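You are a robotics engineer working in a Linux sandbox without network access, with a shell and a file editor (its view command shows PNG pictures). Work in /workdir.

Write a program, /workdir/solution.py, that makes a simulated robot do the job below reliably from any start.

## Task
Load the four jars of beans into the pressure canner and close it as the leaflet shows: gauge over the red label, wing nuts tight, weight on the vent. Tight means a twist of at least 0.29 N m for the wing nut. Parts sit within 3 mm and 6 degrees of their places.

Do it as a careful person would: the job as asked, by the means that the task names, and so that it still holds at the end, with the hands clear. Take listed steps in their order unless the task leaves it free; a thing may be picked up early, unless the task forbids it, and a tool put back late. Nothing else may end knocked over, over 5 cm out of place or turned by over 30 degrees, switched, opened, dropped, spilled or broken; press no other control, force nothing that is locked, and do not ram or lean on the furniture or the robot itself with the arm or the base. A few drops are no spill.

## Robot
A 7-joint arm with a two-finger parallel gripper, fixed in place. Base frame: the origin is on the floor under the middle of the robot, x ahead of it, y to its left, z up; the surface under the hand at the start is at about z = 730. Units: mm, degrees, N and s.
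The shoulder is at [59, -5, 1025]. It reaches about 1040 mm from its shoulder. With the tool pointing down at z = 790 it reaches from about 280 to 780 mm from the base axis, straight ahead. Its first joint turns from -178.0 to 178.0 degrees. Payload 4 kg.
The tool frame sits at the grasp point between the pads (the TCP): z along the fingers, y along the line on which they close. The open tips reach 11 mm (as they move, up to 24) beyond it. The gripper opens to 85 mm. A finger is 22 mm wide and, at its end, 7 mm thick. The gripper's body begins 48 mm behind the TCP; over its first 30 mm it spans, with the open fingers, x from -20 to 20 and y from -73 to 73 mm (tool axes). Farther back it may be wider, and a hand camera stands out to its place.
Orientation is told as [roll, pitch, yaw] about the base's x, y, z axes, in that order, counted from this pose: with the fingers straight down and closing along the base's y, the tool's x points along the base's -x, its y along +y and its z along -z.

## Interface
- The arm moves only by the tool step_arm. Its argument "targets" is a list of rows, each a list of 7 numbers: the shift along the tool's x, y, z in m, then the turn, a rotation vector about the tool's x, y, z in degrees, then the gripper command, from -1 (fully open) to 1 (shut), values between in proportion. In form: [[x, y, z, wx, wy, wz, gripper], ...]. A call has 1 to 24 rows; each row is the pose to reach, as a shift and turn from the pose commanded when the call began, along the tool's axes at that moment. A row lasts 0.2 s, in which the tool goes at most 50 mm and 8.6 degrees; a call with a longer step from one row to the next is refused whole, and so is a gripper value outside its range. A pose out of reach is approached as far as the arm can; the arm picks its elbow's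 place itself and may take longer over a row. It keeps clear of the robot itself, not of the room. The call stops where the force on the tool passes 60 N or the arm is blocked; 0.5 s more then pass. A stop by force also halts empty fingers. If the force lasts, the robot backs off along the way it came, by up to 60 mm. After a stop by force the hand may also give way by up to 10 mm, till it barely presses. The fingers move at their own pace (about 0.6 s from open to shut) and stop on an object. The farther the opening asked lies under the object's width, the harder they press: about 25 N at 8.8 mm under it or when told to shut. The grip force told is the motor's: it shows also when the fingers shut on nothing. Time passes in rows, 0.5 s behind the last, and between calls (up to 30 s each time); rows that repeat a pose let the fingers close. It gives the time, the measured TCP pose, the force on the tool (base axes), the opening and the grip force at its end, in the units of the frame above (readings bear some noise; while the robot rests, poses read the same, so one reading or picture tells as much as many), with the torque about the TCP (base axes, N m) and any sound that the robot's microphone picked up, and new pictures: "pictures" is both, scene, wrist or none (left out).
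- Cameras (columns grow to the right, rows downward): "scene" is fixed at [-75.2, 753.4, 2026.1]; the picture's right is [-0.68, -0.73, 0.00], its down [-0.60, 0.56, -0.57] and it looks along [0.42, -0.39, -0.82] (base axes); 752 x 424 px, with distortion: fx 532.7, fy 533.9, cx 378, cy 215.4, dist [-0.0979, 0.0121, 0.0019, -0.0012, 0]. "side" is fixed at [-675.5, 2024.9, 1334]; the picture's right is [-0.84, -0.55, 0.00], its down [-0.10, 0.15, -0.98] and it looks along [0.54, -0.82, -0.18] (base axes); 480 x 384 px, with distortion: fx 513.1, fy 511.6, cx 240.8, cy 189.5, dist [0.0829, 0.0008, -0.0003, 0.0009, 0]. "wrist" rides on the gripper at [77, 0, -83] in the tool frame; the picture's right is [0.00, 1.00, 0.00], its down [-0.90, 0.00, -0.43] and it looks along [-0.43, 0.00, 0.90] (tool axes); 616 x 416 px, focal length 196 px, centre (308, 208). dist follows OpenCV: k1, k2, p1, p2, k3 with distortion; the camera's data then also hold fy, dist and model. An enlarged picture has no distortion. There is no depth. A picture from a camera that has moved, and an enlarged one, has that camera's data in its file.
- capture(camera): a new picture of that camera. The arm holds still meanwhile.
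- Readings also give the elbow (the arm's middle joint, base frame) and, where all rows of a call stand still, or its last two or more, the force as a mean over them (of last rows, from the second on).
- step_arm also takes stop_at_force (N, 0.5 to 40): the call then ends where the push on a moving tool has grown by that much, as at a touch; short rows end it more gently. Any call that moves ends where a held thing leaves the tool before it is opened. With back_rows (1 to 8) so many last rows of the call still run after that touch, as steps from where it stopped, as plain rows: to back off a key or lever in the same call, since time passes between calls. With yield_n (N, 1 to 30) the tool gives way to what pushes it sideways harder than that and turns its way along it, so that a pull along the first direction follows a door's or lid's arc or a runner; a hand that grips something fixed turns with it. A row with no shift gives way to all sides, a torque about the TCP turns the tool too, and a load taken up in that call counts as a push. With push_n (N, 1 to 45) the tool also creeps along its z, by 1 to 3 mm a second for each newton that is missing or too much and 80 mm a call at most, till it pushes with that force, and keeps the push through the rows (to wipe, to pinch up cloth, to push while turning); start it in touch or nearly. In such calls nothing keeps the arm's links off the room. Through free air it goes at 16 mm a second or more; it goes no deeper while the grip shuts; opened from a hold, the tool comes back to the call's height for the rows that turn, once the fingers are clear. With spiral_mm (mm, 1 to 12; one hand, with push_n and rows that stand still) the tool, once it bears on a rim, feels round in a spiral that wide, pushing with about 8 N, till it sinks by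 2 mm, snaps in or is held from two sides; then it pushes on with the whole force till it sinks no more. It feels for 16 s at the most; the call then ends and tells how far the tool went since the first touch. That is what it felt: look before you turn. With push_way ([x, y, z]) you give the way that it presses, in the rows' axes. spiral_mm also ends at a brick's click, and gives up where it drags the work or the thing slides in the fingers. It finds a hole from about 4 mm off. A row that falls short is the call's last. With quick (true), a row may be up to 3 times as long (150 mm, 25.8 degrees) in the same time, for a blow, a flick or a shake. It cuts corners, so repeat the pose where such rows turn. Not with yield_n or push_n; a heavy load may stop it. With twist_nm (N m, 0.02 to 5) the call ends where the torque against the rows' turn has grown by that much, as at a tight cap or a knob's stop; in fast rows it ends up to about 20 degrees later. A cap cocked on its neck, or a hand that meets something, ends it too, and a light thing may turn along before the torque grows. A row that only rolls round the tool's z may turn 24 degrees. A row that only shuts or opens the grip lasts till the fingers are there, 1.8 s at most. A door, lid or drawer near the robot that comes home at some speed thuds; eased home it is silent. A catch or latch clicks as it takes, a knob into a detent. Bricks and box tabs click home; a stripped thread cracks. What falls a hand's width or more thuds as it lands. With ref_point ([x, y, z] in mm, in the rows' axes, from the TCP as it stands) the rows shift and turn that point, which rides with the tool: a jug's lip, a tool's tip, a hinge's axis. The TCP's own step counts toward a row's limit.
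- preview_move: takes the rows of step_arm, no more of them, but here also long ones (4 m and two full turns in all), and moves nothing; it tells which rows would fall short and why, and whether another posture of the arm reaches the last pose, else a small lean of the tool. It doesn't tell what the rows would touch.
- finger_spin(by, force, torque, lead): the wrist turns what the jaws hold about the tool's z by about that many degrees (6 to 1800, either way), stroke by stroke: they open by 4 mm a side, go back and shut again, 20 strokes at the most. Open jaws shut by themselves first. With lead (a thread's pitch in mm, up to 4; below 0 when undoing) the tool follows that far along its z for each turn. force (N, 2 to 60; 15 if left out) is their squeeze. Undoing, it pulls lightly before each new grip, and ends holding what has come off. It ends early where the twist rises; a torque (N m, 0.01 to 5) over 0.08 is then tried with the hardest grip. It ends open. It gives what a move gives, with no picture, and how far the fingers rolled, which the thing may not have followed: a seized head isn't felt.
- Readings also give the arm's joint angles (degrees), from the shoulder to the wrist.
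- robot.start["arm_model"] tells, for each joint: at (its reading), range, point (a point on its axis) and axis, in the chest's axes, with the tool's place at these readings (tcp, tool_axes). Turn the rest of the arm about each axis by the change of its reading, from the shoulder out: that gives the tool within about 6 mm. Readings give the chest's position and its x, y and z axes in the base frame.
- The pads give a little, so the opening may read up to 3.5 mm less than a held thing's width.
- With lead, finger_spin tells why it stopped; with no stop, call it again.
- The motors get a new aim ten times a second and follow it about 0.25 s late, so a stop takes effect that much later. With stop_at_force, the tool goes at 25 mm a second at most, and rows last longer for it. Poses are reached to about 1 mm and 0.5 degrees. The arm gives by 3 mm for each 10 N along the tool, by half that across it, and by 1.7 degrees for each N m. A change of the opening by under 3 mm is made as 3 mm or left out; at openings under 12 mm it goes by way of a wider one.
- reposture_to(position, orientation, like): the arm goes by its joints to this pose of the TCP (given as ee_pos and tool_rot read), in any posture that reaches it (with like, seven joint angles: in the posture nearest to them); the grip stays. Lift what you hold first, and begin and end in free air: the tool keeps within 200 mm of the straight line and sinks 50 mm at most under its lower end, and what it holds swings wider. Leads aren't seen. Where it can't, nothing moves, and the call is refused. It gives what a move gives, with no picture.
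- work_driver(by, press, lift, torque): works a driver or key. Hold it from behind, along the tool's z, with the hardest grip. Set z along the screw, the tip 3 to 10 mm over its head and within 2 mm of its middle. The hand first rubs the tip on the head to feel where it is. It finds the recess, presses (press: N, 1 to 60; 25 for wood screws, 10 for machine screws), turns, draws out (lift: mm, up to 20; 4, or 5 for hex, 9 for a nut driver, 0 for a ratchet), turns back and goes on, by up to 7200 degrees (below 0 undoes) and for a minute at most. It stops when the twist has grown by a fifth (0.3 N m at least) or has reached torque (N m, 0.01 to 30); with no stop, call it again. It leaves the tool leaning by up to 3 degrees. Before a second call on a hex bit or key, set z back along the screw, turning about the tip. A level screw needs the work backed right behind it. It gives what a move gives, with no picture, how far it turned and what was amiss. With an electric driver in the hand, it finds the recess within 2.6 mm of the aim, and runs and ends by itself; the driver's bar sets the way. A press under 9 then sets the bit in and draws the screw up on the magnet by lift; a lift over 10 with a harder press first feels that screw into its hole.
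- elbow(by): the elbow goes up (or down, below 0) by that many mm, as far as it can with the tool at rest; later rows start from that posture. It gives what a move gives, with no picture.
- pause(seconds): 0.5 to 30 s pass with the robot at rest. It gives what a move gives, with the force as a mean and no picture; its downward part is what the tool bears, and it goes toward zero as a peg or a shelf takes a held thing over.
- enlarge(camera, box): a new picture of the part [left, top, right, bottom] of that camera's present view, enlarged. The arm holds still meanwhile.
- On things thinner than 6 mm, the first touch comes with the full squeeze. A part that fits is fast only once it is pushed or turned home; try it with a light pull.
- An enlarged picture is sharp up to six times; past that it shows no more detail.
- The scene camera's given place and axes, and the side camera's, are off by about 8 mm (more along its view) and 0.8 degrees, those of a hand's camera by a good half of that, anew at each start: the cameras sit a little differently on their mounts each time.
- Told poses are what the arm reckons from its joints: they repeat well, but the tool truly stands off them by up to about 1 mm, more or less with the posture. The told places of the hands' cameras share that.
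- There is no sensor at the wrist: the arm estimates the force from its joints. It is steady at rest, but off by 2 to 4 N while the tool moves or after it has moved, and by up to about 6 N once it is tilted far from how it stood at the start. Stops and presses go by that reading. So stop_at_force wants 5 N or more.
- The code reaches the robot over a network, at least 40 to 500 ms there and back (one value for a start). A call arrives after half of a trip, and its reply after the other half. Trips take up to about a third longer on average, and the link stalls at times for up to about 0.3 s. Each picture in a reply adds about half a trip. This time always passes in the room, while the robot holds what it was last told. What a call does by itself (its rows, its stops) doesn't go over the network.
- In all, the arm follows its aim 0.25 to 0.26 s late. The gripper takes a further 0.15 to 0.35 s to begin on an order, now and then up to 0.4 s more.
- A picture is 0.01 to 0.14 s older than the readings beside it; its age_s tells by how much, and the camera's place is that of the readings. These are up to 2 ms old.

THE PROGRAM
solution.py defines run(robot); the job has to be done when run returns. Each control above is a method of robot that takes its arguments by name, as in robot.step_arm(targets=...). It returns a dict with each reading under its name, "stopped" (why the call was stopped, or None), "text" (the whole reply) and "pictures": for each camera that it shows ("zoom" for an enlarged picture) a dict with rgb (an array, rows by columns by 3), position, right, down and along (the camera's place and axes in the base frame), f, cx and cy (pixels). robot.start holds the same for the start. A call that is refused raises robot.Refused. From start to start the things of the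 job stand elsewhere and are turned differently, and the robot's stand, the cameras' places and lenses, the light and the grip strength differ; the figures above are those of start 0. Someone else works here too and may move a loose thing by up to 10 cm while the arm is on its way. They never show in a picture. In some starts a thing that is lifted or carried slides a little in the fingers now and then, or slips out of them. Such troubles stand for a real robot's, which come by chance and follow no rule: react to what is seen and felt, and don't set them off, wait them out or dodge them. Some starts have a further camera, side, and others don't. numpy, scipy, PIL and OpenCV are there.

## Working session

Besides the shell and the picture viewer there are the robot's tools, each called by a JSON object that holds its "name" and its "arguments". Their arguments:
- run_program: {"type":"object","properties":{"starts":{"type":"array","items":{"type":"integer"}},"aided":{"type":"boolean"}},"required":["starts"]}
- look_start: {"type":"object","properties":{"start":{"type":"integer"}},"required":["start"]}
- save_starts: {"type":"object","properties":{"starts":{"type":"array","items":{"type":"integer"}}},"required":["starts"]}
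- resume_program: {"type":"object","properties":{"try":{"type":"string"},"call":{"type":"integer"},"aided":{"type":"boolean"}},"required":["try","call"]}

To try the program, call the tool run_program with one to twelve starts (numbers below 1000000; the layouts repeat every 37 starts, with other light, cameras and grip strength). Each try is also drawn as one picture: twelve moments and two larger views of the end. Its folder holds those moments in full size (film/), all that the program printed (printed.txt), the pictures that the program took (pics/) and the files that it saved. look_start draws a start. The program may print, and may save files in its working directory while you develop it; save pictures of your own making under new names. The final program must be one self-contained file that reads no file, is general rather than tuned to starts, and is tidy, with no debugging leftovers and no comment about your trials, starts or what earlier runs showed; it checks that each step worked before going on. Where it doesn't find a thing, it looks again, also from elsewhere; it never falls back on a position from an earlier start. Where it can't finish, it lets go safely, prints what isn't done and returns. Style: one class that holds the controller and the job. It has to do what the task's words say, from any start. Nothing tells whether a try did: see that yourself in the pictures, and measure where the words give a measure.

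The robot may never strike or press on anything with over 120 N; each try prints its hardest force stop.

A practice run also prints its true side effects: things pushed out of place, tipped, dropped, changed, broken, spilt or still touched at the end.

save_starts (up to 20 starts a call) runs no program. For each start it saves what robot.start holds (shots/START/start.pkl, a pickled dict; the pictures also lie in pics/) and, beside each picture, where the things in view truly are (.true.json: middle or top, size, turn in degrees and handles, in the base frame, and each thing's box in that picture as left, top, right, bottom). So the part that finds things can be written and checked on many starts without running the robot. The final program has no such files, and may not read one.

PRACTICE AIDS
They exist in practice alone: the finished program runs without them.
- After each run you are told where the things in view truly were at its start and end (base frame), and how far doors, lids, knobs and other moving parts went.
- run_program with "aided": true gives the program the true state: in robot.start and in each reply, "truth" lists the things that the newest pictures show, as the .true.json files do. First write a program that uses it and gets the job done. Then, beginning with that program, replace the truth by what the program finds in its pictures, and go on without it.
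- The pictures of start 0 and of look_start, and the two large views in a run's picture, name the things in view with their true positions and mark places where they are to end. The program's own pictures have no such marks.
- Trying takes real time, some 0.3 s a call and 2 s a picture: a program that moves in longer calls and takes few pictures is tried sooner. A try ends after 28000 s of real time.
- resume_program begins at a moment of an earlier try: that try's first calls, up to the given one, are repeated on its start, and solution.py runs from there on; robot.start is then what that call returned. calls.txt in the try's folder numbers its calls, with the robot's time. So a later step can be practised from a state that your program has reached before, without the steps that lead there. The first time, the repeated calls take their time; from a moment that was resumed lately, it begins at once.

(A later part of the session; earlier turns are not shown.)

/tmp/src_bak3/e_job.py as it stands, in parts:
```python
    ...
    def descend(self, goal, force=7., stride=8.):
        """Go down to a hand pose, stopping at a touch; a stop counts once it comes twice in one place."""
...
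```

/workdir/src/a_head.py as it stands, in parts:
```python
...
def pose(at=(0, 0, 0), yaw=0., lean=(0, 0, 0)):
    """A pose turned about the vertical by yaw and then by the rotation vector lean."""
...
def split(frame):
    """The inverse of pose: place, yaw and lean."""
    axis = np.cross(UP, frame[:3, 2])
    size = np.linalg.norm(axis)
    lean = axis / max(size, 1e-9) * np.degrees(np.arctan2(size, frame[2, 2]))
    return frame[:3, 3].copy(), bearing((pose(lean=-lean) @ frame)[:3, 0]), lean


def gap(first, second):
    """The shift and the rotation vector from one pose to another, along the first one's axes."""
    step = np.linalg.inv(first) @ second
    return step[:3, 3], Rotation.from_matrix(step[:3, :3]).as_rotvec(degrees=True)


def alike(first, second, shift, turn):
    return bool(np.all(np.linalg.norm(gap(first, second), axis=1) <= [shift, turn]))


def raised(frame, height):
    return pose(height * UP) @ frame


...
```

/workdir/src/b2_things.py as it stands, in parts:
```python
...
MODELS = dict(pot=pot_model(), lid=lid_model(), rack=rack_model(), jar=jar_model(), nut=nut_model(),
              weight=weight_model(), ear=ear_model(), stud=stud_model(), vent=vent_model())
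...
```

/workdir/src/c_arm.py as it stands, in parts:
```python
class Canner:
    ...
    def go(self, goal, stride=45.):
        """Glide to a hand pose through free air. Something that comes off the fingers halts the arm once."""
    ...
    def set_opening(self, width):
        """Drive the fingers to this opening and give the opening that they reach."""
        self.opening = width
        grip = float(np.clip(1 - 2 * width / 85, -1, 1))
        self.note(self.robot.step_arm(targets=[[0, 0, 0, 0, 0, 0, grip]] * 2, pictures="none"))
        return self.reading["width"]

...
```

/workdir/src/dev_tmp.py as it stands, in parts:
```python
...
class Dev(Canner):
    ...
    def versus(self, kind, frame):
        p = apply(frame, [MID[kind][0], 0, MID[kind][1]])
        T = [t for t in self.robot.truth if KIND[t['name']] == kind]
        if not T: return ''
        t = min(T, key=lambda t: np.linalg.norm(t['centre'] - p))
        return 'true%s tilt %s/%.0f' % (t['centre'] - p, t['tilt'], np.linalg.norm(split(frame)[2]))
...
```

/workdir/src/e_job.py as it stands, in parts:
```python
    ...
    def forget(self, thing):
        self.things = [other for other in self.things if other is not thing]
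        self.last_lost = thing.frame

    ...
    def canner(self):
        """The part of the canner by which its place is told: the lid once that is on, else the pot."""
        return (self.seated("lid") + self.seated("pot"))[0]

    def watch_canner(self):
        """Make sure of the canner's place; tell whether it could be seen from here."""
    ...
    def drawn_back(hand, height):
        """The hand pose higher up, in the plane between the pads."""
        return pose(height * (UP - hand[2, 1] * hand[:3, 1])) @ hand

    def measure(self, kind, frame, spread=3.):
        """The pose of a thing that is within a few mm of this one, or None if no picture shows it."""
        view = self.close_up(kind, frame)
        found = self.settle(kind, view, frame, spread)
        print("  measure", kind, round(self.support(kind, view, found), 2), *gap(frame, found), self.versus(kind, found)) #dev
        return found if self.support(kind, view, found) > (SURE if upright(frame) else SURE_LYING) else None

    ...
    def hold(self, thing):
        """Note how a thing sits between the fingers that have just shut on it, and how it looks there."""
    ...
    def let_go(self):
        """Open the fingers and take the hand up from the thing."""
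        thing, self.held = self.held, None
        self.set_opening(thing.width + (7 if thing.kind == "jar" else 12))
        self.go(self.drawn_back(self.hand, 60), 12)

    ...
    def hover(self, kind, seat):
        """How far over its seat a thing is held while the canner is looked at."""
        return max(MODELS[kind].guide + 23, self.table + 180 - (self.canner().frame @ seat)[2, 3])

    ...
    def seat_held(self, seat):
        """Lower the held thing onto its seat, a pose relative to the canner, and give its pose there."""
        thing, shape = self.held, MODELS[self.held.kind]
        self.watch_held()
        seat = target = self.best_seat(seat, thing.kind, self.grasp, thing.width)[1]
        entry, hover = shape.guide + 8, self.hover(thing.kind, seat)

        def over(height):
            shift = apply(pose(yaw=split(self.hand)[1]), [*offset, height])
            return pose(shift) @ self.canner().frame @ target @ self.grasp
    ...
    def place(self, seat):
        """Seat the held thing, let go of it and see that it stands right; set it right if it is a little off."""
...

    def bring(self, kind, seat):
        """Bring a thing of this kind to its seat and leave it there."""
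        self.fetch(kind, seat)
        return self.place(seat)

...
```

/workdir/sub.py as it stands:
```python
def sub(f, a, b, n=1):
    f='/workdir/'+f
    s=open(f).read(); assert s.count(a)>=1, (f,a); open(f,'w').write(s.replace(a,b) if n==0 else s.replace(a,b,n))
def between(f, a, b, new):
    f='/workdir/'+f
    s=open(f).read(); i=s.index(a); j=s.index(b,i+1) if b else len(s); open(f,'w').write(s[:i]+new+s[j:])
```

View /workdir/tmp/ends.png

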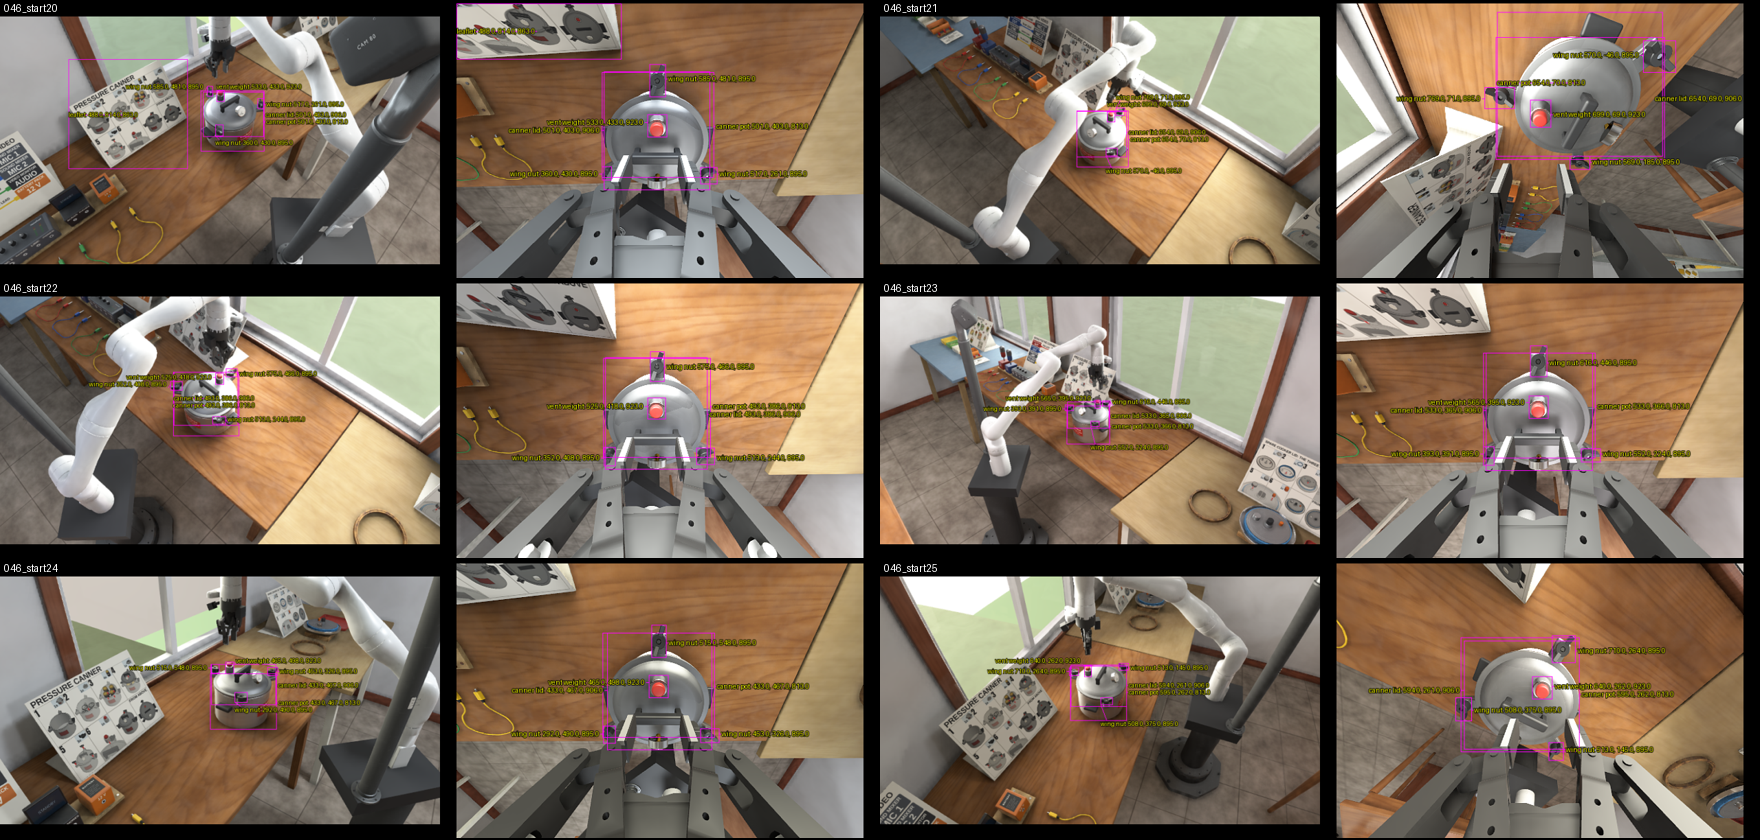

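```bash
cd /workdir; cat > tmp/endchk.py <<'E'
import re, sys, numpy as np
def u(a): return np.array([np.cos(np.radians(a)), np.sin(np.radians(a))])
def wrap(a,p): return (a+p/2)%p-p/2
# line: start; pot x y yaw; rack x y yaw; jars x y ...
for line in open('tmp/ends.txt'):
    v=[float(x) for x in line.split()]
    if not v: continue
    s=v[0]; pot=np.array(v[1:3])-17*u(v[3]+90); rack=np.array(v[4:6]); J=np.array(v[7:15]).reshape(4,2)
    f=lambda c,y:[min(np.linalg.norm(j-c-60*u(y+45+90*k)) for k in range(4)) for j in J]
    print(int(s),'rack %.1f %.0f'%(np.linalg.norm(rack-pot),wrap(v[6]-v[3],90)),'jar/rack',np.round(f(rack,v[6]),1),'jar/pot',np.round(f(pot,v[3]),1))
E
cat > tmp/ends.txt <<'E'
46 427 478 -44 415 465 -135 415 525 355 465 475 464 416 405
47 576 459 -47 564 448 -47 624 444 566 507 561 389 503 450
48 631 42 -86 614 41 -176 574 -4 660 2 653 86 570 81
49 640 74 -94 624 76 -94 584 118 580 36 663 30 669 114
20 501 403 -47 487 391 -47 547 389 485 331 428 393 489 450
21 654 70 -90 638 70 -90 680 28 679 113 594 28 595 111
22 493 386 -45 481 373 -46 541 372 481 433 480 314 422 374
23 533 366 -46 521 355 44 522 414 520 295 581 354 461 355
24 433 467 -45 420 455 -45 420 516 420 395 480 455 360 455
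25 595 262 -89 579 262 91 618 304 620 220 535 302 537 218
E
python3 tmp/endchk.py; grep -n "jar\|rack" runs/043_start45/dev.txt | head -90
```

```text
46 rack 0.8 -1 jar/rack [0. 0. 1. 1.] jar/pot [1.1 0.3 2.8 0.8]
47 rack 0.7 0 jar/rack [1.9 1.  1.3 1. ] jar/pot [1.4 0.5 1.6 0.8]
48 rack 0.2 0 jar/rack [0.7 0.8 0.5 1.4] jar/pot [0.8 0.9 0.4 1.5]
49 rack 1.3 0 jar/rack [3.3 1.4 0.8 1.4] jar/pot [2.5 2.2 0.6 0.9]
20 rack 1.6 0 jar/rack [0.1 0.1 1.  1. ] jar/pot [1.6 1.5 0.8 2.2]
21 rack 1.0 0 jar/rack [0.6 1.5 1.6 1.5] jar/pot [0.7 0.7 0.7 1.5]
22 rack 1.0 -1 jar/rack [0. 1. 1. 1.] jar/pot [2. 1. 1. 1.]
23 rack 0.8 0 jar/rack [1. 0. 0. 1.] jar/pot [0.3 0.8 0.9 0.3]
24 rack 1.0 0 jar/rack [1. 0. 0. 0.] jar/pot [1.4 1.  1.  1. ]
25 rack 1.0 0 jar/rack [2.9 2.2 1.9 0.9] jar/pot [1.9 1.2 1.4 0.9]
2:  47 plan rack 0.5 45 [0. 0. 0.] [315.1 624.9 730.3] [2.9, 7.9, 26.8, 93.1, -5.5, 59.2, 5.1]
3:  59   measure rack 0.81 [-0.2  0.1  0. ] [0. 0. 0.] true[-0.8  0.3 -0.3] tilt 0/0
4:  61   hold rack 0.81 [0.4 0.1 0.4] [ 0.  0. -0.] true[-1.2  0.2 -0.6] tilt 0/0
5:  63 held rack 0.96 was 0.96 0 [ 0.1 -0.  -0. ] [-0.   0.1  0. ] true[-0.8  0.3 -1.1] tilt 0/0
7:  70 held rack 0.73 was 0.62 0 [ 0.   0.4 -0.4] [-0.2  0.1  0.3] true[-0.7  0.9 -0.7] tilt 0/0
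8:  74 held rack 0.7 was 0.7 0 [1.3 0.4 0.5] [-0.1  0.3 -0.1] true[-0.3  0.9 -0.6] tilt 0/0
9:  78 held rack 0.92 was 0.75 0 [-0.2 -0.5  0.3] [ 0.2 -0.2 -0.3] true[-0.7  0.5 -0.6] tilt 0/0
10:  78 seat rack 0 [ 0.5 -1.   0.4] [ 0.  -0.  -0.4] [0.2, 0.4, 5.3]
11:  81   measure rack 0.85 [ 1.2 -0.9  0. ] [ 0.   0.  -0.4] true[-1.4  0.3 -0.3] tilt 0/0
12:  81 placed rack [ 1.2 -0.9  0. ] [ 0.   0.  -0.4]
13:  81 plan jar 2.8 75 [11.6 -3.1  0. ] [221.3 421.3 730.3] [42.3, 44.9, 3.0, 63.8, -2.2, 71.4, 12.5]
14:  90   measure jar 0.82 [ 0.  -0.1  0. ] [ 0.  0. -0.] true[-0.5  0.1 -0.3] tilt 0/0
15:  92   hold jar 0.8 [-0.3  0.3  0. ] [ 0.  0. -0.] true[-0.2 -0.2 -0.3] tilt 0/0
16:  94 held jar 0.8 was 0.8 0 [-0.1 -0.  -0.1] [-0.4  0.3  0. ] true[-0.6  0.5  0.1] tilt 0/0
17: 100 held jar 0.82 was 0.78 0 [-0.1  0.  -0.2] [-0.1 -0.1  0. ] true[-0.7  0.3 -1.1] tilt 0/0
18: 105 held jar 0.7 was 0.6 0 [-0.   0.1 -0.1] [ 0.  -0.4 -0. ] true[-0.5 -0.1 -0.3] tilt 0/0
19: 109 held jar 0.67 was 0.64 0 [ 0.  -0.1  0. ] [-0.   0.2  0. ] true[-1.4  0.1 -0.7] tilt 0/0
20: 109 seat jar 0 [0.2 0.8 0.4] [ 0.2 -0.  -0.4] [1.2, -1.4, 7.3]
21: 112   measure jar 0.75 [-0.1  0.9  0. ] [0. 0. 0.] true[-0.6  0.3 -0.3] tilt 0/0
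22: 112 placed jar [-0.1  0.9  0. ] [0. 0. 0.]
23: 112 plan jar 2.9 45 [ 5.7 -5.7  0. ] [313.6 273.5 730.3] [47.5, 45.7, 12.9, 67.5, -3.5, 57.6, -31.2]
24: 125   measure jar 0.76 [-0.1 -0.3  0. ] [ 0.  0. -0.] true[-0.7  0.4 -0.3] tilt 0/0
25: 127   hold jar 0.77 [-1.1  0.1  0. ] [ 0.  0. -0.] true[-0.6  0.3 -0.3] tilt 0/0
26: 129 held jar 0.9 was 0.85 0 [ 0.1  0.  -0. ] [-0.3  0.  -0. ] true[-0.3 -0.  -0.3] tilt 0/0
27: 136 held jar 0.71 was 0.6 0 [ 0.   0.  -0.1] [-0.3 -0.   0. ] true[-0.7  1.1 -0.9] tilt 0/0
28: 141 held jar 0.69 was 0.65 0 [-0.  -0.1  0. ] [-0.2 -0.   0. ] true[-0.3  1.6  0.1] tilt 0/0
29: 145 held jar 0.66 was 0.56 0 [ 0.1 -0.   0.1] [-0.3  0.1 -0. ] true[-0.6  1.4 -0.2] tilt 0/0
30: 145 seat jar 0 [0.4 0.4 0.4] [ 0.2 -0.3 -0.1] [-0.6, -0.3, 6.1]
31: 148   measure jar 0.74 [-0.3 -0.2  0. ] [0. 0. 0.] true[-0.8  0.9 -0.3] tilt 0/0
32: 148 placed jar [-0.3 -0.2  0. ] [0. 0. 0.]
33: 148 plan jar 3.4 90 [-12.   0.   0.] [ 80.7 537.6 730.3] [39.5, 47.3, -5.1, 63.0, -3.6, 64.9, 55.0]
34: 157   measure jar 0.79 [-0.4 -1.   0. ] [0. 0. 0.] true[ 0.   1.4 -0.3] tilt 0/0
35: 159   hold jar 0.78 [-0.3  0.3  0. ] [0. 0. 0.] true[ 0.4  1.2 -0.3] tilt 0/0
36: 161 held jar 0.88 was 0.82 0 [ 0. -0. -0.] [-0.3 -0.   0. ] true[ 0.   1.  -0.1] tilt 0/0
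37: 166 held jar 0.73 was 0.72 0 [ 0.1 -0.   0. ] [-0.8 -0.3 -0. ] true[-0.4  2.1 -0.2] tilt 1/0
38: 171 held jar 0.8 was 0.64 0 [ 0.  -0.  -0.1] [-0.4 -0.2  0. ] true[-0.3  1.4 -0.5] tilt 1/1
39: 175 held jar 0.69 was 0.69 0 [ 0.2 -0.1  0.3] [-0.2 -0.2 -0. ] true[-0.5  1.4  0. ] tilt 0/0
40: 175 seat jar 0 [ 0.4  0.8 -0. ] [ 0.1 -0.  -0.3] [0.5, -1.4, 5.9]
41: 178   measure jar 0.78 [0.7 1.2 0. ] [0. 0. 0.] true[-0.5  1.4 -0.3] tilt 0/0
42: 178 placed jar [0.7 1.2 0. ] [0. 0. 0.]
43: 178 plan jar 2.6 60 [-6.9  4.   0. ] [151.6 484.2 730.3] [41.9, 47.0, 1.1, 64.0, 9.1, 76.5, 52.9]
44: 187   measure jar 0.83 [-0.8 -0.1  0. ] [ 0.  0. -0.] true[ 0.1  0.1 -0.3] tilt 0/0
45: 189   hold jar 0.81 [-0.1  0.2  0. ] [ 0.  0. -0.] true[ 0.3  0.9 -0.3] tilt 0/0
46: 191 held jar 0.88 was 0.85 0 [-0.1 -0.  -0.1] [-0.1  0.1  0. ] true[-0.3  0.9  0. ] tilt 0/0
47: 197 held jar 0.79 was 0.66 0 [-0.  -0.  -0.1] [-0.1 -0.4 -0. ] true[ 0.3  0.2 -0.7] tilt 0/1
48: 202 held jar 0.7 was 0.7 0 [0.1 0.  0.1] [-0.1 -0.1  0. ] true[-0.8  0.  -0.1] tilt 0/0
49: 207 held jar 0.74 was 0.71 0 [0.3 0.  0.4] [-0.  -0.3  0. ] true[-0.1  0.3 -0.3] tilt 0/0
50: 207 seat jar 0 [-0.7  0.7 -0. ] [-0.3 -0.  -0.2] [-1.0, -0.1, 4.0]
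51: 210   measure jar 0.75 [-0.7  1.5  0. ] [0. 0. 0.] true[-0.3  0.1 -0.3] tilt 0/0
52: 210 placed jar [-0.7  1.5  0. ] [0. 0. 0.]
53: 213   hold jar 0.78 [ 0.  -0.6  0. ] [0. 0. 0.] true[ 0.2  0.4 -0.3] tilt 0/0
54: 218   measure jar 0.76 [0.5 1.2 0. ] [0. 0. 0.] true[-0.8  0.2 -0.3] tilt 0/0
55: 218 placed jar [0.5 1.2 0. ] [0. 0. 0.]
```

```bash
cd /workdir; grep -n "def seat_held" -A 64 src/e_job.py | grep -n "dev\|return\|def place" ; sed -n '/def place/,/return thing/p' src/e_job.py; cat sub.py; cat src/dev_run.py | cut -c1-260; cat rep.py
```

```text
10:561-            return pose(shift) @ self.canner().frame @ target @ self.grasp
31:582-            print("seat", thing.kind, attempt, *gap(self.canner().frame @ target, thing.frame), self.reading["ft_force"]) #dev
33:584-                return self.canner().frame @ target
37:588-    def place(self, seat):
53:604-            print("placed", thing.kind, *gap(wanted, thing.frame)) #dev
61:612-        return thing
    def place(self, seat):
        """Seat the held thing, let go of it and see that it stands right; set it right if it is a little off."""
        thing, shape = self.held, MODELS[self.held.kind]
        wanted = self.seat_held(seat)
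        yaw = split(thing.frame)[1]
        if shape.seat_turns > 15:
            yaw -= wrap(yaw - split(wanted)[1], shape.seat_turns)
        wanted = pose(wanted[:3, 3], yaw)
        for correction in range(3):
            hand = self.hand
            self.let_go()
            thing.frame = self.measure(thing.kind, wanted, spread=4.)
            if thing.frame is None:
                thing.frame = wanted
                self.forget(thing)
                raise RuntimeError("the " + thing.kind + " was not seen on its seat")
            print("placed", thing.kind, *gap(wanted, thing.frame)) #dev
            if not shape.play or alike(wanted, thing.frame, 1.6, 2.5) or correction == 2 or not self.descend(hand):
                break
            self.set_opening(0)
            self.hold(thing)
            self.go(raised(wanted @ self.grasp, 4), 2)
            self.descend(raised(wanted @ self.grasp, -2), stride=2.5)
        thing.seated = True
        return thing
def sub(f, a, b, n=1):
    f='/workdir/'+f
    s=open(f).read(); assert s.count(a)>=1, (f,a); open(f,'w').write(s.replace(a,b) if n==0 else s.replace(a,b,n))
def between(f, a, b, new):
    f='/workdir/'+f
    s=open(f).read(); i=s.index(a); j=s.index(b,i+1) if b else len(s); open(f,'w').write(s[:i]+new+s[j:])

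import json, traceback
np.set_printoptions(precision=1, suppress=True, linewidth=200)
KIND = {'canner pot': 'pot', 'canner lid': 'lid', 'jar rack': 'rack', 'bean jar': 'jar', 'wing nut': 'nut', 'vent weight': 'weight'}
MID = dict(pot=(17, 83.5), lid=(16.5, 38), rack=(0, 62), jar=(0, 52), nut=(0, 12), weight=(0, 20))
class Spy:
    def __init__(self, robot): self._r = robot; self.truth = []; self.n = 0; self.pics = 0
    def __getattr__(self, name):
        a = getattr(self._r, name)
        if name in ('start', 'Refused'): return a
        def f(*p, **k):
            self.n += 1
            r = a(*p, **k)
            if name in ('capture', 'enlarge'): self.pics += 1; self.truth = [t for t in r.get('truth', []) if t['name'] in KIND]
            return r
        return f
class Dev(Canner):
    log = []
    def versus(self, kind, frame):
        p = apply(frame, [MID[kind][0], 0, MID[kind][1]])
        T = [t for t in self.robot.truth if KIND[t['name']] == kind]
        if not T: return ''
        t = min(T, key=lambda t: np.linalg.norm(t['centre'] - p))
        return 'true%s tilt %s/%.0f' % (t['centre'] - p, t['tilt'], np.linalg.norm(split(frame)[2]))
    def make_view(self, picture, opening):
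        import sys
        f = sys._getframe(); names = []
        while f and len(names) < 7:
            names.append(f.f_code.co_name); f = f.f_back
        self.log.append(dict(tag=' '.join(n for n in names if n not in ('make_view', 'snap', 'work', 'run', '<module>')), opening=opening, truth=self.robot.truth, clock=self.reading['clock'], call=self.robot.n, pic=self.robot.pics,
                             mount_error=self.mount_error.tolist(), white=self.white.tolist(), wood=self.wood.tolist(), table=self.table, mount=self.mount.tolist(), offsets=np.array(self.offsets[-9:]).tolist(),
                             things=[dict(kind=t.kind, frame=t.frame.tolist(), seated=t.seated, held=t is self.held) for t in self.things]))
        return super().make_view(picture, opening)
    def note(self, reply):
        ok = super().note(reply)
        if reply['stopped'] and 'force on the tool changed' not in reply['stopped'] and 'torque grew' not in reply['stopped']: print('  STOP', reply['clock'], reply['stopped'])
        for l in reply['text'].split('\n'):
            if 'sound' in l or 'heard' in l: print('  SOUND', reply['clock'], l)
        return ok
def run(robot):
    import builtins
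    lines = []
    globals()['print'] = lambda *a: lines.append('%4d %s' % (c.robot.n, ' '.join(map(str, a))))
    c = Dev.__new__(Dev); c.log = []; c.__init__(Spy(robot))
    try: end = 'DONE' if c.work() else 'FAILED ' + lines[-1]
    except RuntimeError as e: end = 'FAILED %s' % e
    except Exception: end = traceback.format_exc()
    if c.log: c.log[-1]['total'] = c.robot.pics
    json.dump(c.log, open('log.json', 'w'))
    open('dev.txt', 'w').write('\n'.join(lines + [end, '']))
    builtins.print(end, c.reading['clock'])
"summary of dev runs: rep.py RUN"
import sys,glob,re
for d in sorted(glob.glob('/workdir/runs/%s_*'%sys.argv[1]),key=lambda d:int(d.split('start')[1])):
    try: L=open(d+'/dev.txt').read().split('\n')
    except: print(d,'no dev'); continue
    print('==',d.split('/')[-1],L[-2][:200],'| strokes',sum(' stroke ' in l for l in L),'| seats',''.join(l.split()[3] for l in L if l[5:10]=='seat '),'| placed',''.join(l.split()[2][0] for l in L if l[5:11]=='placed'))
    out=[]
    for l in L[:-2]:
        w=l.split()
        if len(w)<2: continue
        odd=w[1] in ('width','fork','false','SOUND','Traceback') or 'not seen' in l or (w[1]=='STOP' and 'held thing left' not in l) or (w[1]=='held' and (float(w[3])<.5 or float(w[5])<.2)) or (w[1]=='hold' and float(w[3])<.5) or (w[1]=='measure' and float(w[3])<.55) or (w[1]=='stroke' and float(w[3])<.55) or w[1].isupper() and w[1]!='STOP'
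        if odd: out.append(re.sub(' +',' ',l.replace('; the commanded pose is now the measured one',''))[:150])
    print(*out[:int(sys.argv[2]) if len(sys.argv)>2 else 14],sep='\n') if out else 0
```

```bash
cd /workdir; python3 - <<'E'
from sub import *
between('src/e_job.py','    def place(self, seat):','    def bring(', '''    def place(self, seat):
        """Seat the held thing, let go of it and see that it stands right; set it right if it is a little off.

        A thing with play is measured from the same pose as the canner, so that both share the camera's error.
        """
        thing, shape = self.held, MODELS[self.held.kind]
        seat = self.seat_held(seat)
        yaw = split(thing.frame)[1] - split(self.canner().frame @ seat)[1]
        seat = seat @ pose(yaw=yaw - (shape.seat_turns > 15) * wrap(yaw, shape.seat_turns))
        for correction in range(4):
            hand = self.hand
            self.let_go()
            if shape.play:
                low = self.measure(thing.kind, self.canner().frame @ seat, spread=4.) #dev
                low is None or print("  low", *gap(self.canner().frame @ seat, low)) #dev
                self.go(self.drawn_back(hand, self.hover(thing.kind, seat)))
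                seen = ( #dev
                self.watch_canner()
                ) #dev
                print("  canner", seen, self.versus("pot", self.canner().frame)) #dev
            wanted = self.canner().frame @ seat
            thing.frame = self.measure(thing.kind, wanted, spread=4.)
            if thing.frame is None:
                thing.frame = wanted
                self.forget(thing)
                raise RuntimeError("the " + thing.kind + " was not seen on its seat")
            print("placed", thing.kind, *gap(wanted, thing.frame)) #dev
            if not shape.play or alike(wanted, thing.frame, 1.3, 2.5) or correction == 3:
                break
            self.go(self.drawn_back(hand, 60))
            if not self.descend(hand):
                self.go(self.drawn_back(hand, 60), 12)
                break
            self.set_opening(0)
            self.hold(thing)
            self.go(raised(wanted @ self.grasp, 4), 2)
            self.descend(raised(wanted @ self.grasp, -2), stride=2.5)
        thing.seated = True
        return thing

''')
sub('src/e_job.py','''                return self.canner().frame @ target
''','''                return target
''')
sub('src/e_job.py','a pose relative to the canner, and give its pose there.','a pose relative to the canner; give the seat as it was found.')
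E
sed -n '/def work/,$p' src/e_job.py; cat mk.sh
```

```text
    def work(self):
        """Do the steps in the leaflet's order and leave the hand clear; tell what is not done."""
        steps = [("finding the parts", self.find_things), ("rack in the pot", self.load_rack),
                 ("jars in the rack", self.load_jars), ("lid on, gauge over the label", self.put_lid_on),
                 ("wing nuts tight", self.fasten_nuts), ("weight on the vent", self.put_weight_on)]
        try:
            while steps:
                steps[0][1]()
                del steps[0]
        except Exception as trouble:
            import traceback; print(traceback.format_exc()) #dev
            print("Not done: " + "; ".join(name for name, _ in steps) + ". Cause: " + str(trouble))
        with contextlib.suppress(RuntimeError, self.robot.Refused):
            self.free_hand()
        return not steps #dev
cd /workdir; cat src/a_head.py src/b_models.py src/b2_things.py src/c_arm.py src/d_sight.py src/e_job.py src/${1:-dev_run}.py > solution.py; python3 -c "import solution" && wc -l solution.py
```

```bash
cd /workdir; sh mk.sh
```

```text
1691 solution.py
```

{"name": "run_program", "arguments": {"starts": [50,51,52,53,54,55], "aided": true}}

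```text
start 50: the program ran to its end; ended at 1473 s after 720 calls; force stops 0; side effects: none; picture: runs/047_start50/film.png
truly, at the start (base frame, mm): canner pot middle [515.0, 444.0, 813.0], turned -46.0 degrees; jar rack middle [302.0, 679.0, 792.0], turned -46.0 degrees; bean jar middle [119.0, 704.0, 782.0], turned -45.0 degrees; bean jar middle [146.0, 546.0, 782.0], turned -60.0 degrees; bean jar middle [220.0, 493.0, 782.0], turned 152.0 degrees; bean jar middle [338.0, 358.0, 782.0], turned 78.0 degrees; canner lid middle [736.0, 244.0, 768.0], turned 129.0 degrees; vent weight middle [514.0, 146.0, 750.0], turned 152.0 degrees; wing nut middle [402.0, 298.0, 742.0], turned -41.0 degrees; wing nut middle [489.0, 223.0, 742.0], turned 98.0 degrees; wing nut middle [575.0, 119.0, 742.0], turned 31.0 degrees
truly, at the end (base frame, mm): canner pot middle [515.0, 443.0, 813.0], turned -46.0 degrees; jar rack middle [503.0, 430.0, 798.0], turned -46.0 degrees; bean jar middle [442.0, 431.0, 796.0], turned 37.0 degrees; bean jar middle [501.0, 371.0, 796.0], turned -44.0 degrees; bean jar middle [562.0, 429.0, 796.0], turned 83.0 degrees; bean jar middle [503.0, 491.0, 796.0], turned 112.0 degrees; canner lid middle [514.0, 442.0, 906.0], turned -46.0 degrees; vent weight middle [547.0, 473.0, 923.0], turned -173.0 degrees; wing nut middle [534.0, 301.0, 895.0], turned -142.0 degrees; wing nut middle [597.0, 523.0, 895.0], turned 29.0 degrees; wing nut middle [374.0, 467.0, 895.0], turned 44.0 degrees
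DONE 1473.4

start 51: the program ran to its end; ended at 903 s after 606 calls; force stops 0; side effects: none; picture: runs/047_start51/film.png
truly, at the start (base frame, mm): canner pot middle [582.0, 67.0, 813.0], turned -93.0 degrees; jar rack middle [660.0, 357.0, 792.0], turned 3.0 degrees; bean jar middle [389.0, 488.0, 782.0], turned -165.0 degrees; bean jar middle [441.0, 386.0, 782.0], turned -96.0 degrees; bean jar middle [423.0, 300.0, 782.0], turned -62.0 degrees; bean jar middle [352.0, 156.0, 782.0], turned 12.0 degrees; canner lid middle [630.0, -242.0, 768.0], turned -98.0 degrees; vent weight middle [426.0, -345.0, 750.0], turned 60.0 degrees; wing nut middle [418.0, 122.0, 742.0], turned 93.0 degrees; wing nut middle [369.0, -177.0, 742.0], turned 57.0 degrees; wing nut middle [367.0, -317.0, 742.0], turned 96.0 degrees
truly, at the end (base frame, mm): canner pot middle [582.0, 67.0, 813.0], turned -93.0 degrees; jar rack middle [565.0, 68.0, 798.0], turned -3.0 degrees; bean jar middle [610.0, 107.0, 796.0], turned 179.0 degrees; bean jar middle [522.0, 27.0, 796.0], turned -88.0 degrees; bean jar middle [604.0, 22.0, 796.0], turned -157.0 degrees; bean jar middle [525.0, 111.0, 796.0], turned -59.0 degrees; canner lid middle [632.0, -244.0, 768.0], turned -99.0 degrees; vent weight middle [426.0, -345.0, 750.0], turned 60.0 degrees; wing nut middle [418.0, 122.0, 742.0], turned 93.0 degrees; wing nut middle [369.0, -177.0, 742.0], turned 57.0 degrees; wing nut middle [367.0, -317.0, 742.0], turned 96.0 degrees
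FAILED  606 Not done: lid on, gauge over the label; wing nuts tight; weight on the vent. Cause: the canner could not be measured 902.3

start 52: the program ran to its end; ended at 1781 s after 731 calls; force stops 0; side effects: none; picture: runs/047_start52/film.png
truly, at the start (base frame, mm): canner pot middle [436.0, 486.0, 813.0], turned -44.0 degrees; jar rack middle [248.0, 726.0, 792.0], turned -46.0 degrees; bean jar middle [-18.0, 647.0, 782.0], turned 70.0 degrees; bean jar middle [76.0, 587.0, 782.0], turned -50.0 degrees; bean jar middle [123.0, 500.0, 782.0], turned -21.0 degrees; bean jar middle [234.0, 387.0, 782.0], turned 27.0 degrees; canner lid middle [700.0, 319.0, 768.0], turned -53.0 degrees; vent weight middle [671.0, 79.0, 750.0], turned -178.0 degrees; wing nut middle [373.0, 304.0, 742.0], turned -149.0 degrees; wing nut middle [478.0, 224.0, 742.0], turned 57.0 degrees; wing nut middle [505.0, 152.0, 742.0], turned 118.0 degrees
truly, at the end (base frame, mm): canner pot middle [435.0, 485.0, 813.0], turned -44.0 degrees; jar rack middle [423.0, 473.0, 798.0], turned -44.0 degrees; bean jar middle [422.0, 533.0, 796.0], turned 65.0 degrees; bean jar middle [424.0, 413.0, 796.0], turned -55.0 degrees; bean jar middle [362.0, 472.0, 796.0], turned -99.0 degrees; bean jar middle [482.0, 474.0, 796.0], turned -34.0 degrees; canner lid middle [435.0, 486.0, 906.0], turned -44.0 degrees; vent weight middle [466.0, 517.0, 923.0], turned -154.0 degrees; wing nut middle [459.0, 344.0, 895.0], turned -63.0 degrees; wing nut middle [516.0, 568.0, 895.0], turned 33.0 degrees; wing nut middle [294.0, 506.0, 895.0], turned -135.0 degrees; leaflet middle [435.0, 862.0, 863.0], turned -41.0 degrees
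DONE 1780.5

start 53: the program ran to its end; ended at 1765 s after 739 calls; force stops 0; side effects: none; picture: runs/047_start53/film.png
truly, at the start (base frame, mm): canner pot middle [436.0, 465.0, 813.0], turned -38.0 degrees; jar rack middle [234.0, 695.0, 792.0], turned -56.0 degrees; bean jar middle [-5.0, 666.0, 782.0], turned 28.0 degrees; bean jar middle [64.0, 598.0, 782.0], turned -55.0 degrees; bean jar middle [141.0, 506.0, 782.0], turned -15.0 degrees; bean jar middle [241.0, 368.0, 782.0], turned -53.0 degrees; canner lid middle [698.0, 230.0, 768.0], turned -111.0 degrees; vent weight middle [585.0, -18.0, 750.0], turned -6.0 degrees; wing nut middle [544.0, 95.0, 742.0], turned 126.0 degrees; wing nut middle [466.0, 126.0, 742.0], turned 88.0 degrees; wing nut middle [317.0, 290.0, 742.0], turned 93.0 degrees
truly, at the end (base frame, mm): canner pot middle [436.0, 465.0, 813.0], turned -38.0 degrees; jar rack middle [426.0, 450.0, 798.0], turned -38.0 degrees; bean jar middle [365.0, 442.0, 796.0], turned -112.0 degrees; bean jar middle [484.0, 458.0, 796.0], turned -131.0 degrees; bean jar middle [433.0, 391.0, 796.0], turned 2.0 degrees; bean jar middle [418.0, 509.0, 796.0], turned -14.0 degrees; canner lid middle [436.0, 464.0, 906.0], turned -39.0 degrees; vent weight middle [464.0, 498.0, 923.0], turned 38.0 degrees; wing nut middle [507.0, 555.0, 895.0], turned -143.0 degrees; wing nut middle [293.0, 470.0, 895.0], turned 48.0 degrees; wing nut middle [474.0, 327.0, 895.0], turned -159.0 degrees; leaflet middle [468.0, 834.0, 863.0], turned -49.0 degrees
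DONE 1764.4

start 54: the program ran to its end; ended at 1547 s after 734 calls; force stops 0; side effects: none; picture: runs/047_start54/film.png
truly, at the start (base frame, mm): canner pot middle [470.0, 433.0, 813.0], turned -50.0 degrees; jar rack middle [284.0, 658.0, 792.0], turned -53.0 degrees; bean jar middle [82.0, 726.0, 782.0], turned -115.0 degrees; bean jar middle [90.0, 550.0, 782.0], turned -24.0 degrees; bean jar middle [158.0, 466.0, 782.0], turned -143.0 degrees; bean jar middle [234.0, 384.0, 782.0], turned -71.0 degrees; canner lid middle [712.0, 236.0, 768.0], turned 45.0 degrees; vent weight middle [608.0, -17.0, 750.0], turned -18.0 degrees; wing nut middle [360.0, 232.0, 742.0], turned 109.0 degrees; wing nut middle [481.0, 134.0, 742.0], turned -99.0 degrees; wing nut middle [620.0, 73.0, 742.0], turned -143.0 degrees
truly, at the end (base frame, mm): canner pot middle [470.0, 432.0, 813.0], turned -50.0 degrees; jar rack middle [457.0, 422.0, 798.0], turned -50.0 degrees; bean jar middle [517.0, 415.0, 796.0], turned 160.0 degrees; bean jar middle [451.0, 362.0, 796.0], turned -16.0 degrees; bean jar middle [463.0, 481.0, 796.0], turned -134.0 degrees; bean jar middle [397.0, 426.0, 796.0], turned -136.0 degrees; canner lid middle [470.0, 433.0, 906.0], turned -50.0 degrees; vent weight middle [504.0, 463.0, 923.0], turned 25.0 degrees; wing nut middle [478.0, 290.0, 895.0], turned 22.0 degrees; wing nut middle [331.0, 467.0, 895.0], turned -144.0 degrees; wing nut middle [559.0, 506.0, 895.0], turned -167.0 degrees
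DONE 1546.5

start 55: the program ran to its end; ended at 1543 s after 758 calls; force stops 0; side effects: none; picture: runs/047_start55/film.png
truly, at the start (base frame, mm): canner pot middle [482.0, 487.0, 813.0], turned -45.0 degrees; jar rack middle [278.0, 728.0, 792.0], turned -172.0 degrees; bean jar middle [67.0, 628.0, 782.0], turned -71.0 degrees; bean jar middle [147.0, 537.0, 782.0], turned -46.0 degrees; bean jar middle [229.0, 486.0, 782.0], turned 58.0 degrees; bean jar middle [336.0, 323.0, 782.0], turned -18.0 degrees; canner lid middle [773.0, 191.0, 768.0], turned 129.0 degrees; vent weight middle [590.0, 338.0, 750.0], turned -163.0 degrees; wing nut middle [510.0, 213.0, 742.0], turned 137.0 degrees; wing nut middle [535.0, 263.0, 742.0], turned -59.0 degrees; wing nut middle [451.0, 266.0, 742.0], turned -67.0 degrees
truly, at the end (base frame, mm): canner pot middle [482.0, 487.0, 813.0], turned -46.0 degrees; jar rack middle [469.0, 476.0, 798.0], turned 134.0 degrees; bean jar middle [528.0, 474.0, 796.0], turned -159.0 degrees; bean jar middle [469.0, 535.0, 796.0], turned -35.0 degrees; bean jar middle [408.0, 477.0, 796.0], turned -20.0 degrees; bean jar middle [469.0, 415.0, 796.0], turned -5.0 degrees; canner lid middle [482.0, 488.0, 906.0], turned -46.0 degrees; vent weight middle [515.0, 519.0, 923.0], turned 131.0 degrees; wing nut middle [341.0, 511.0, 895.0], turned -145.0 degrees; wing nut middle [502.0, 346.0, 895.0], turned 20.0 degrees; wing nut middle [565.0, 567.0, 895.0], turned -157.0 degrees; leaflet middle [536.0, 842.0, 863.0], turned -47.0 degrees
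DONE 1542.7
```

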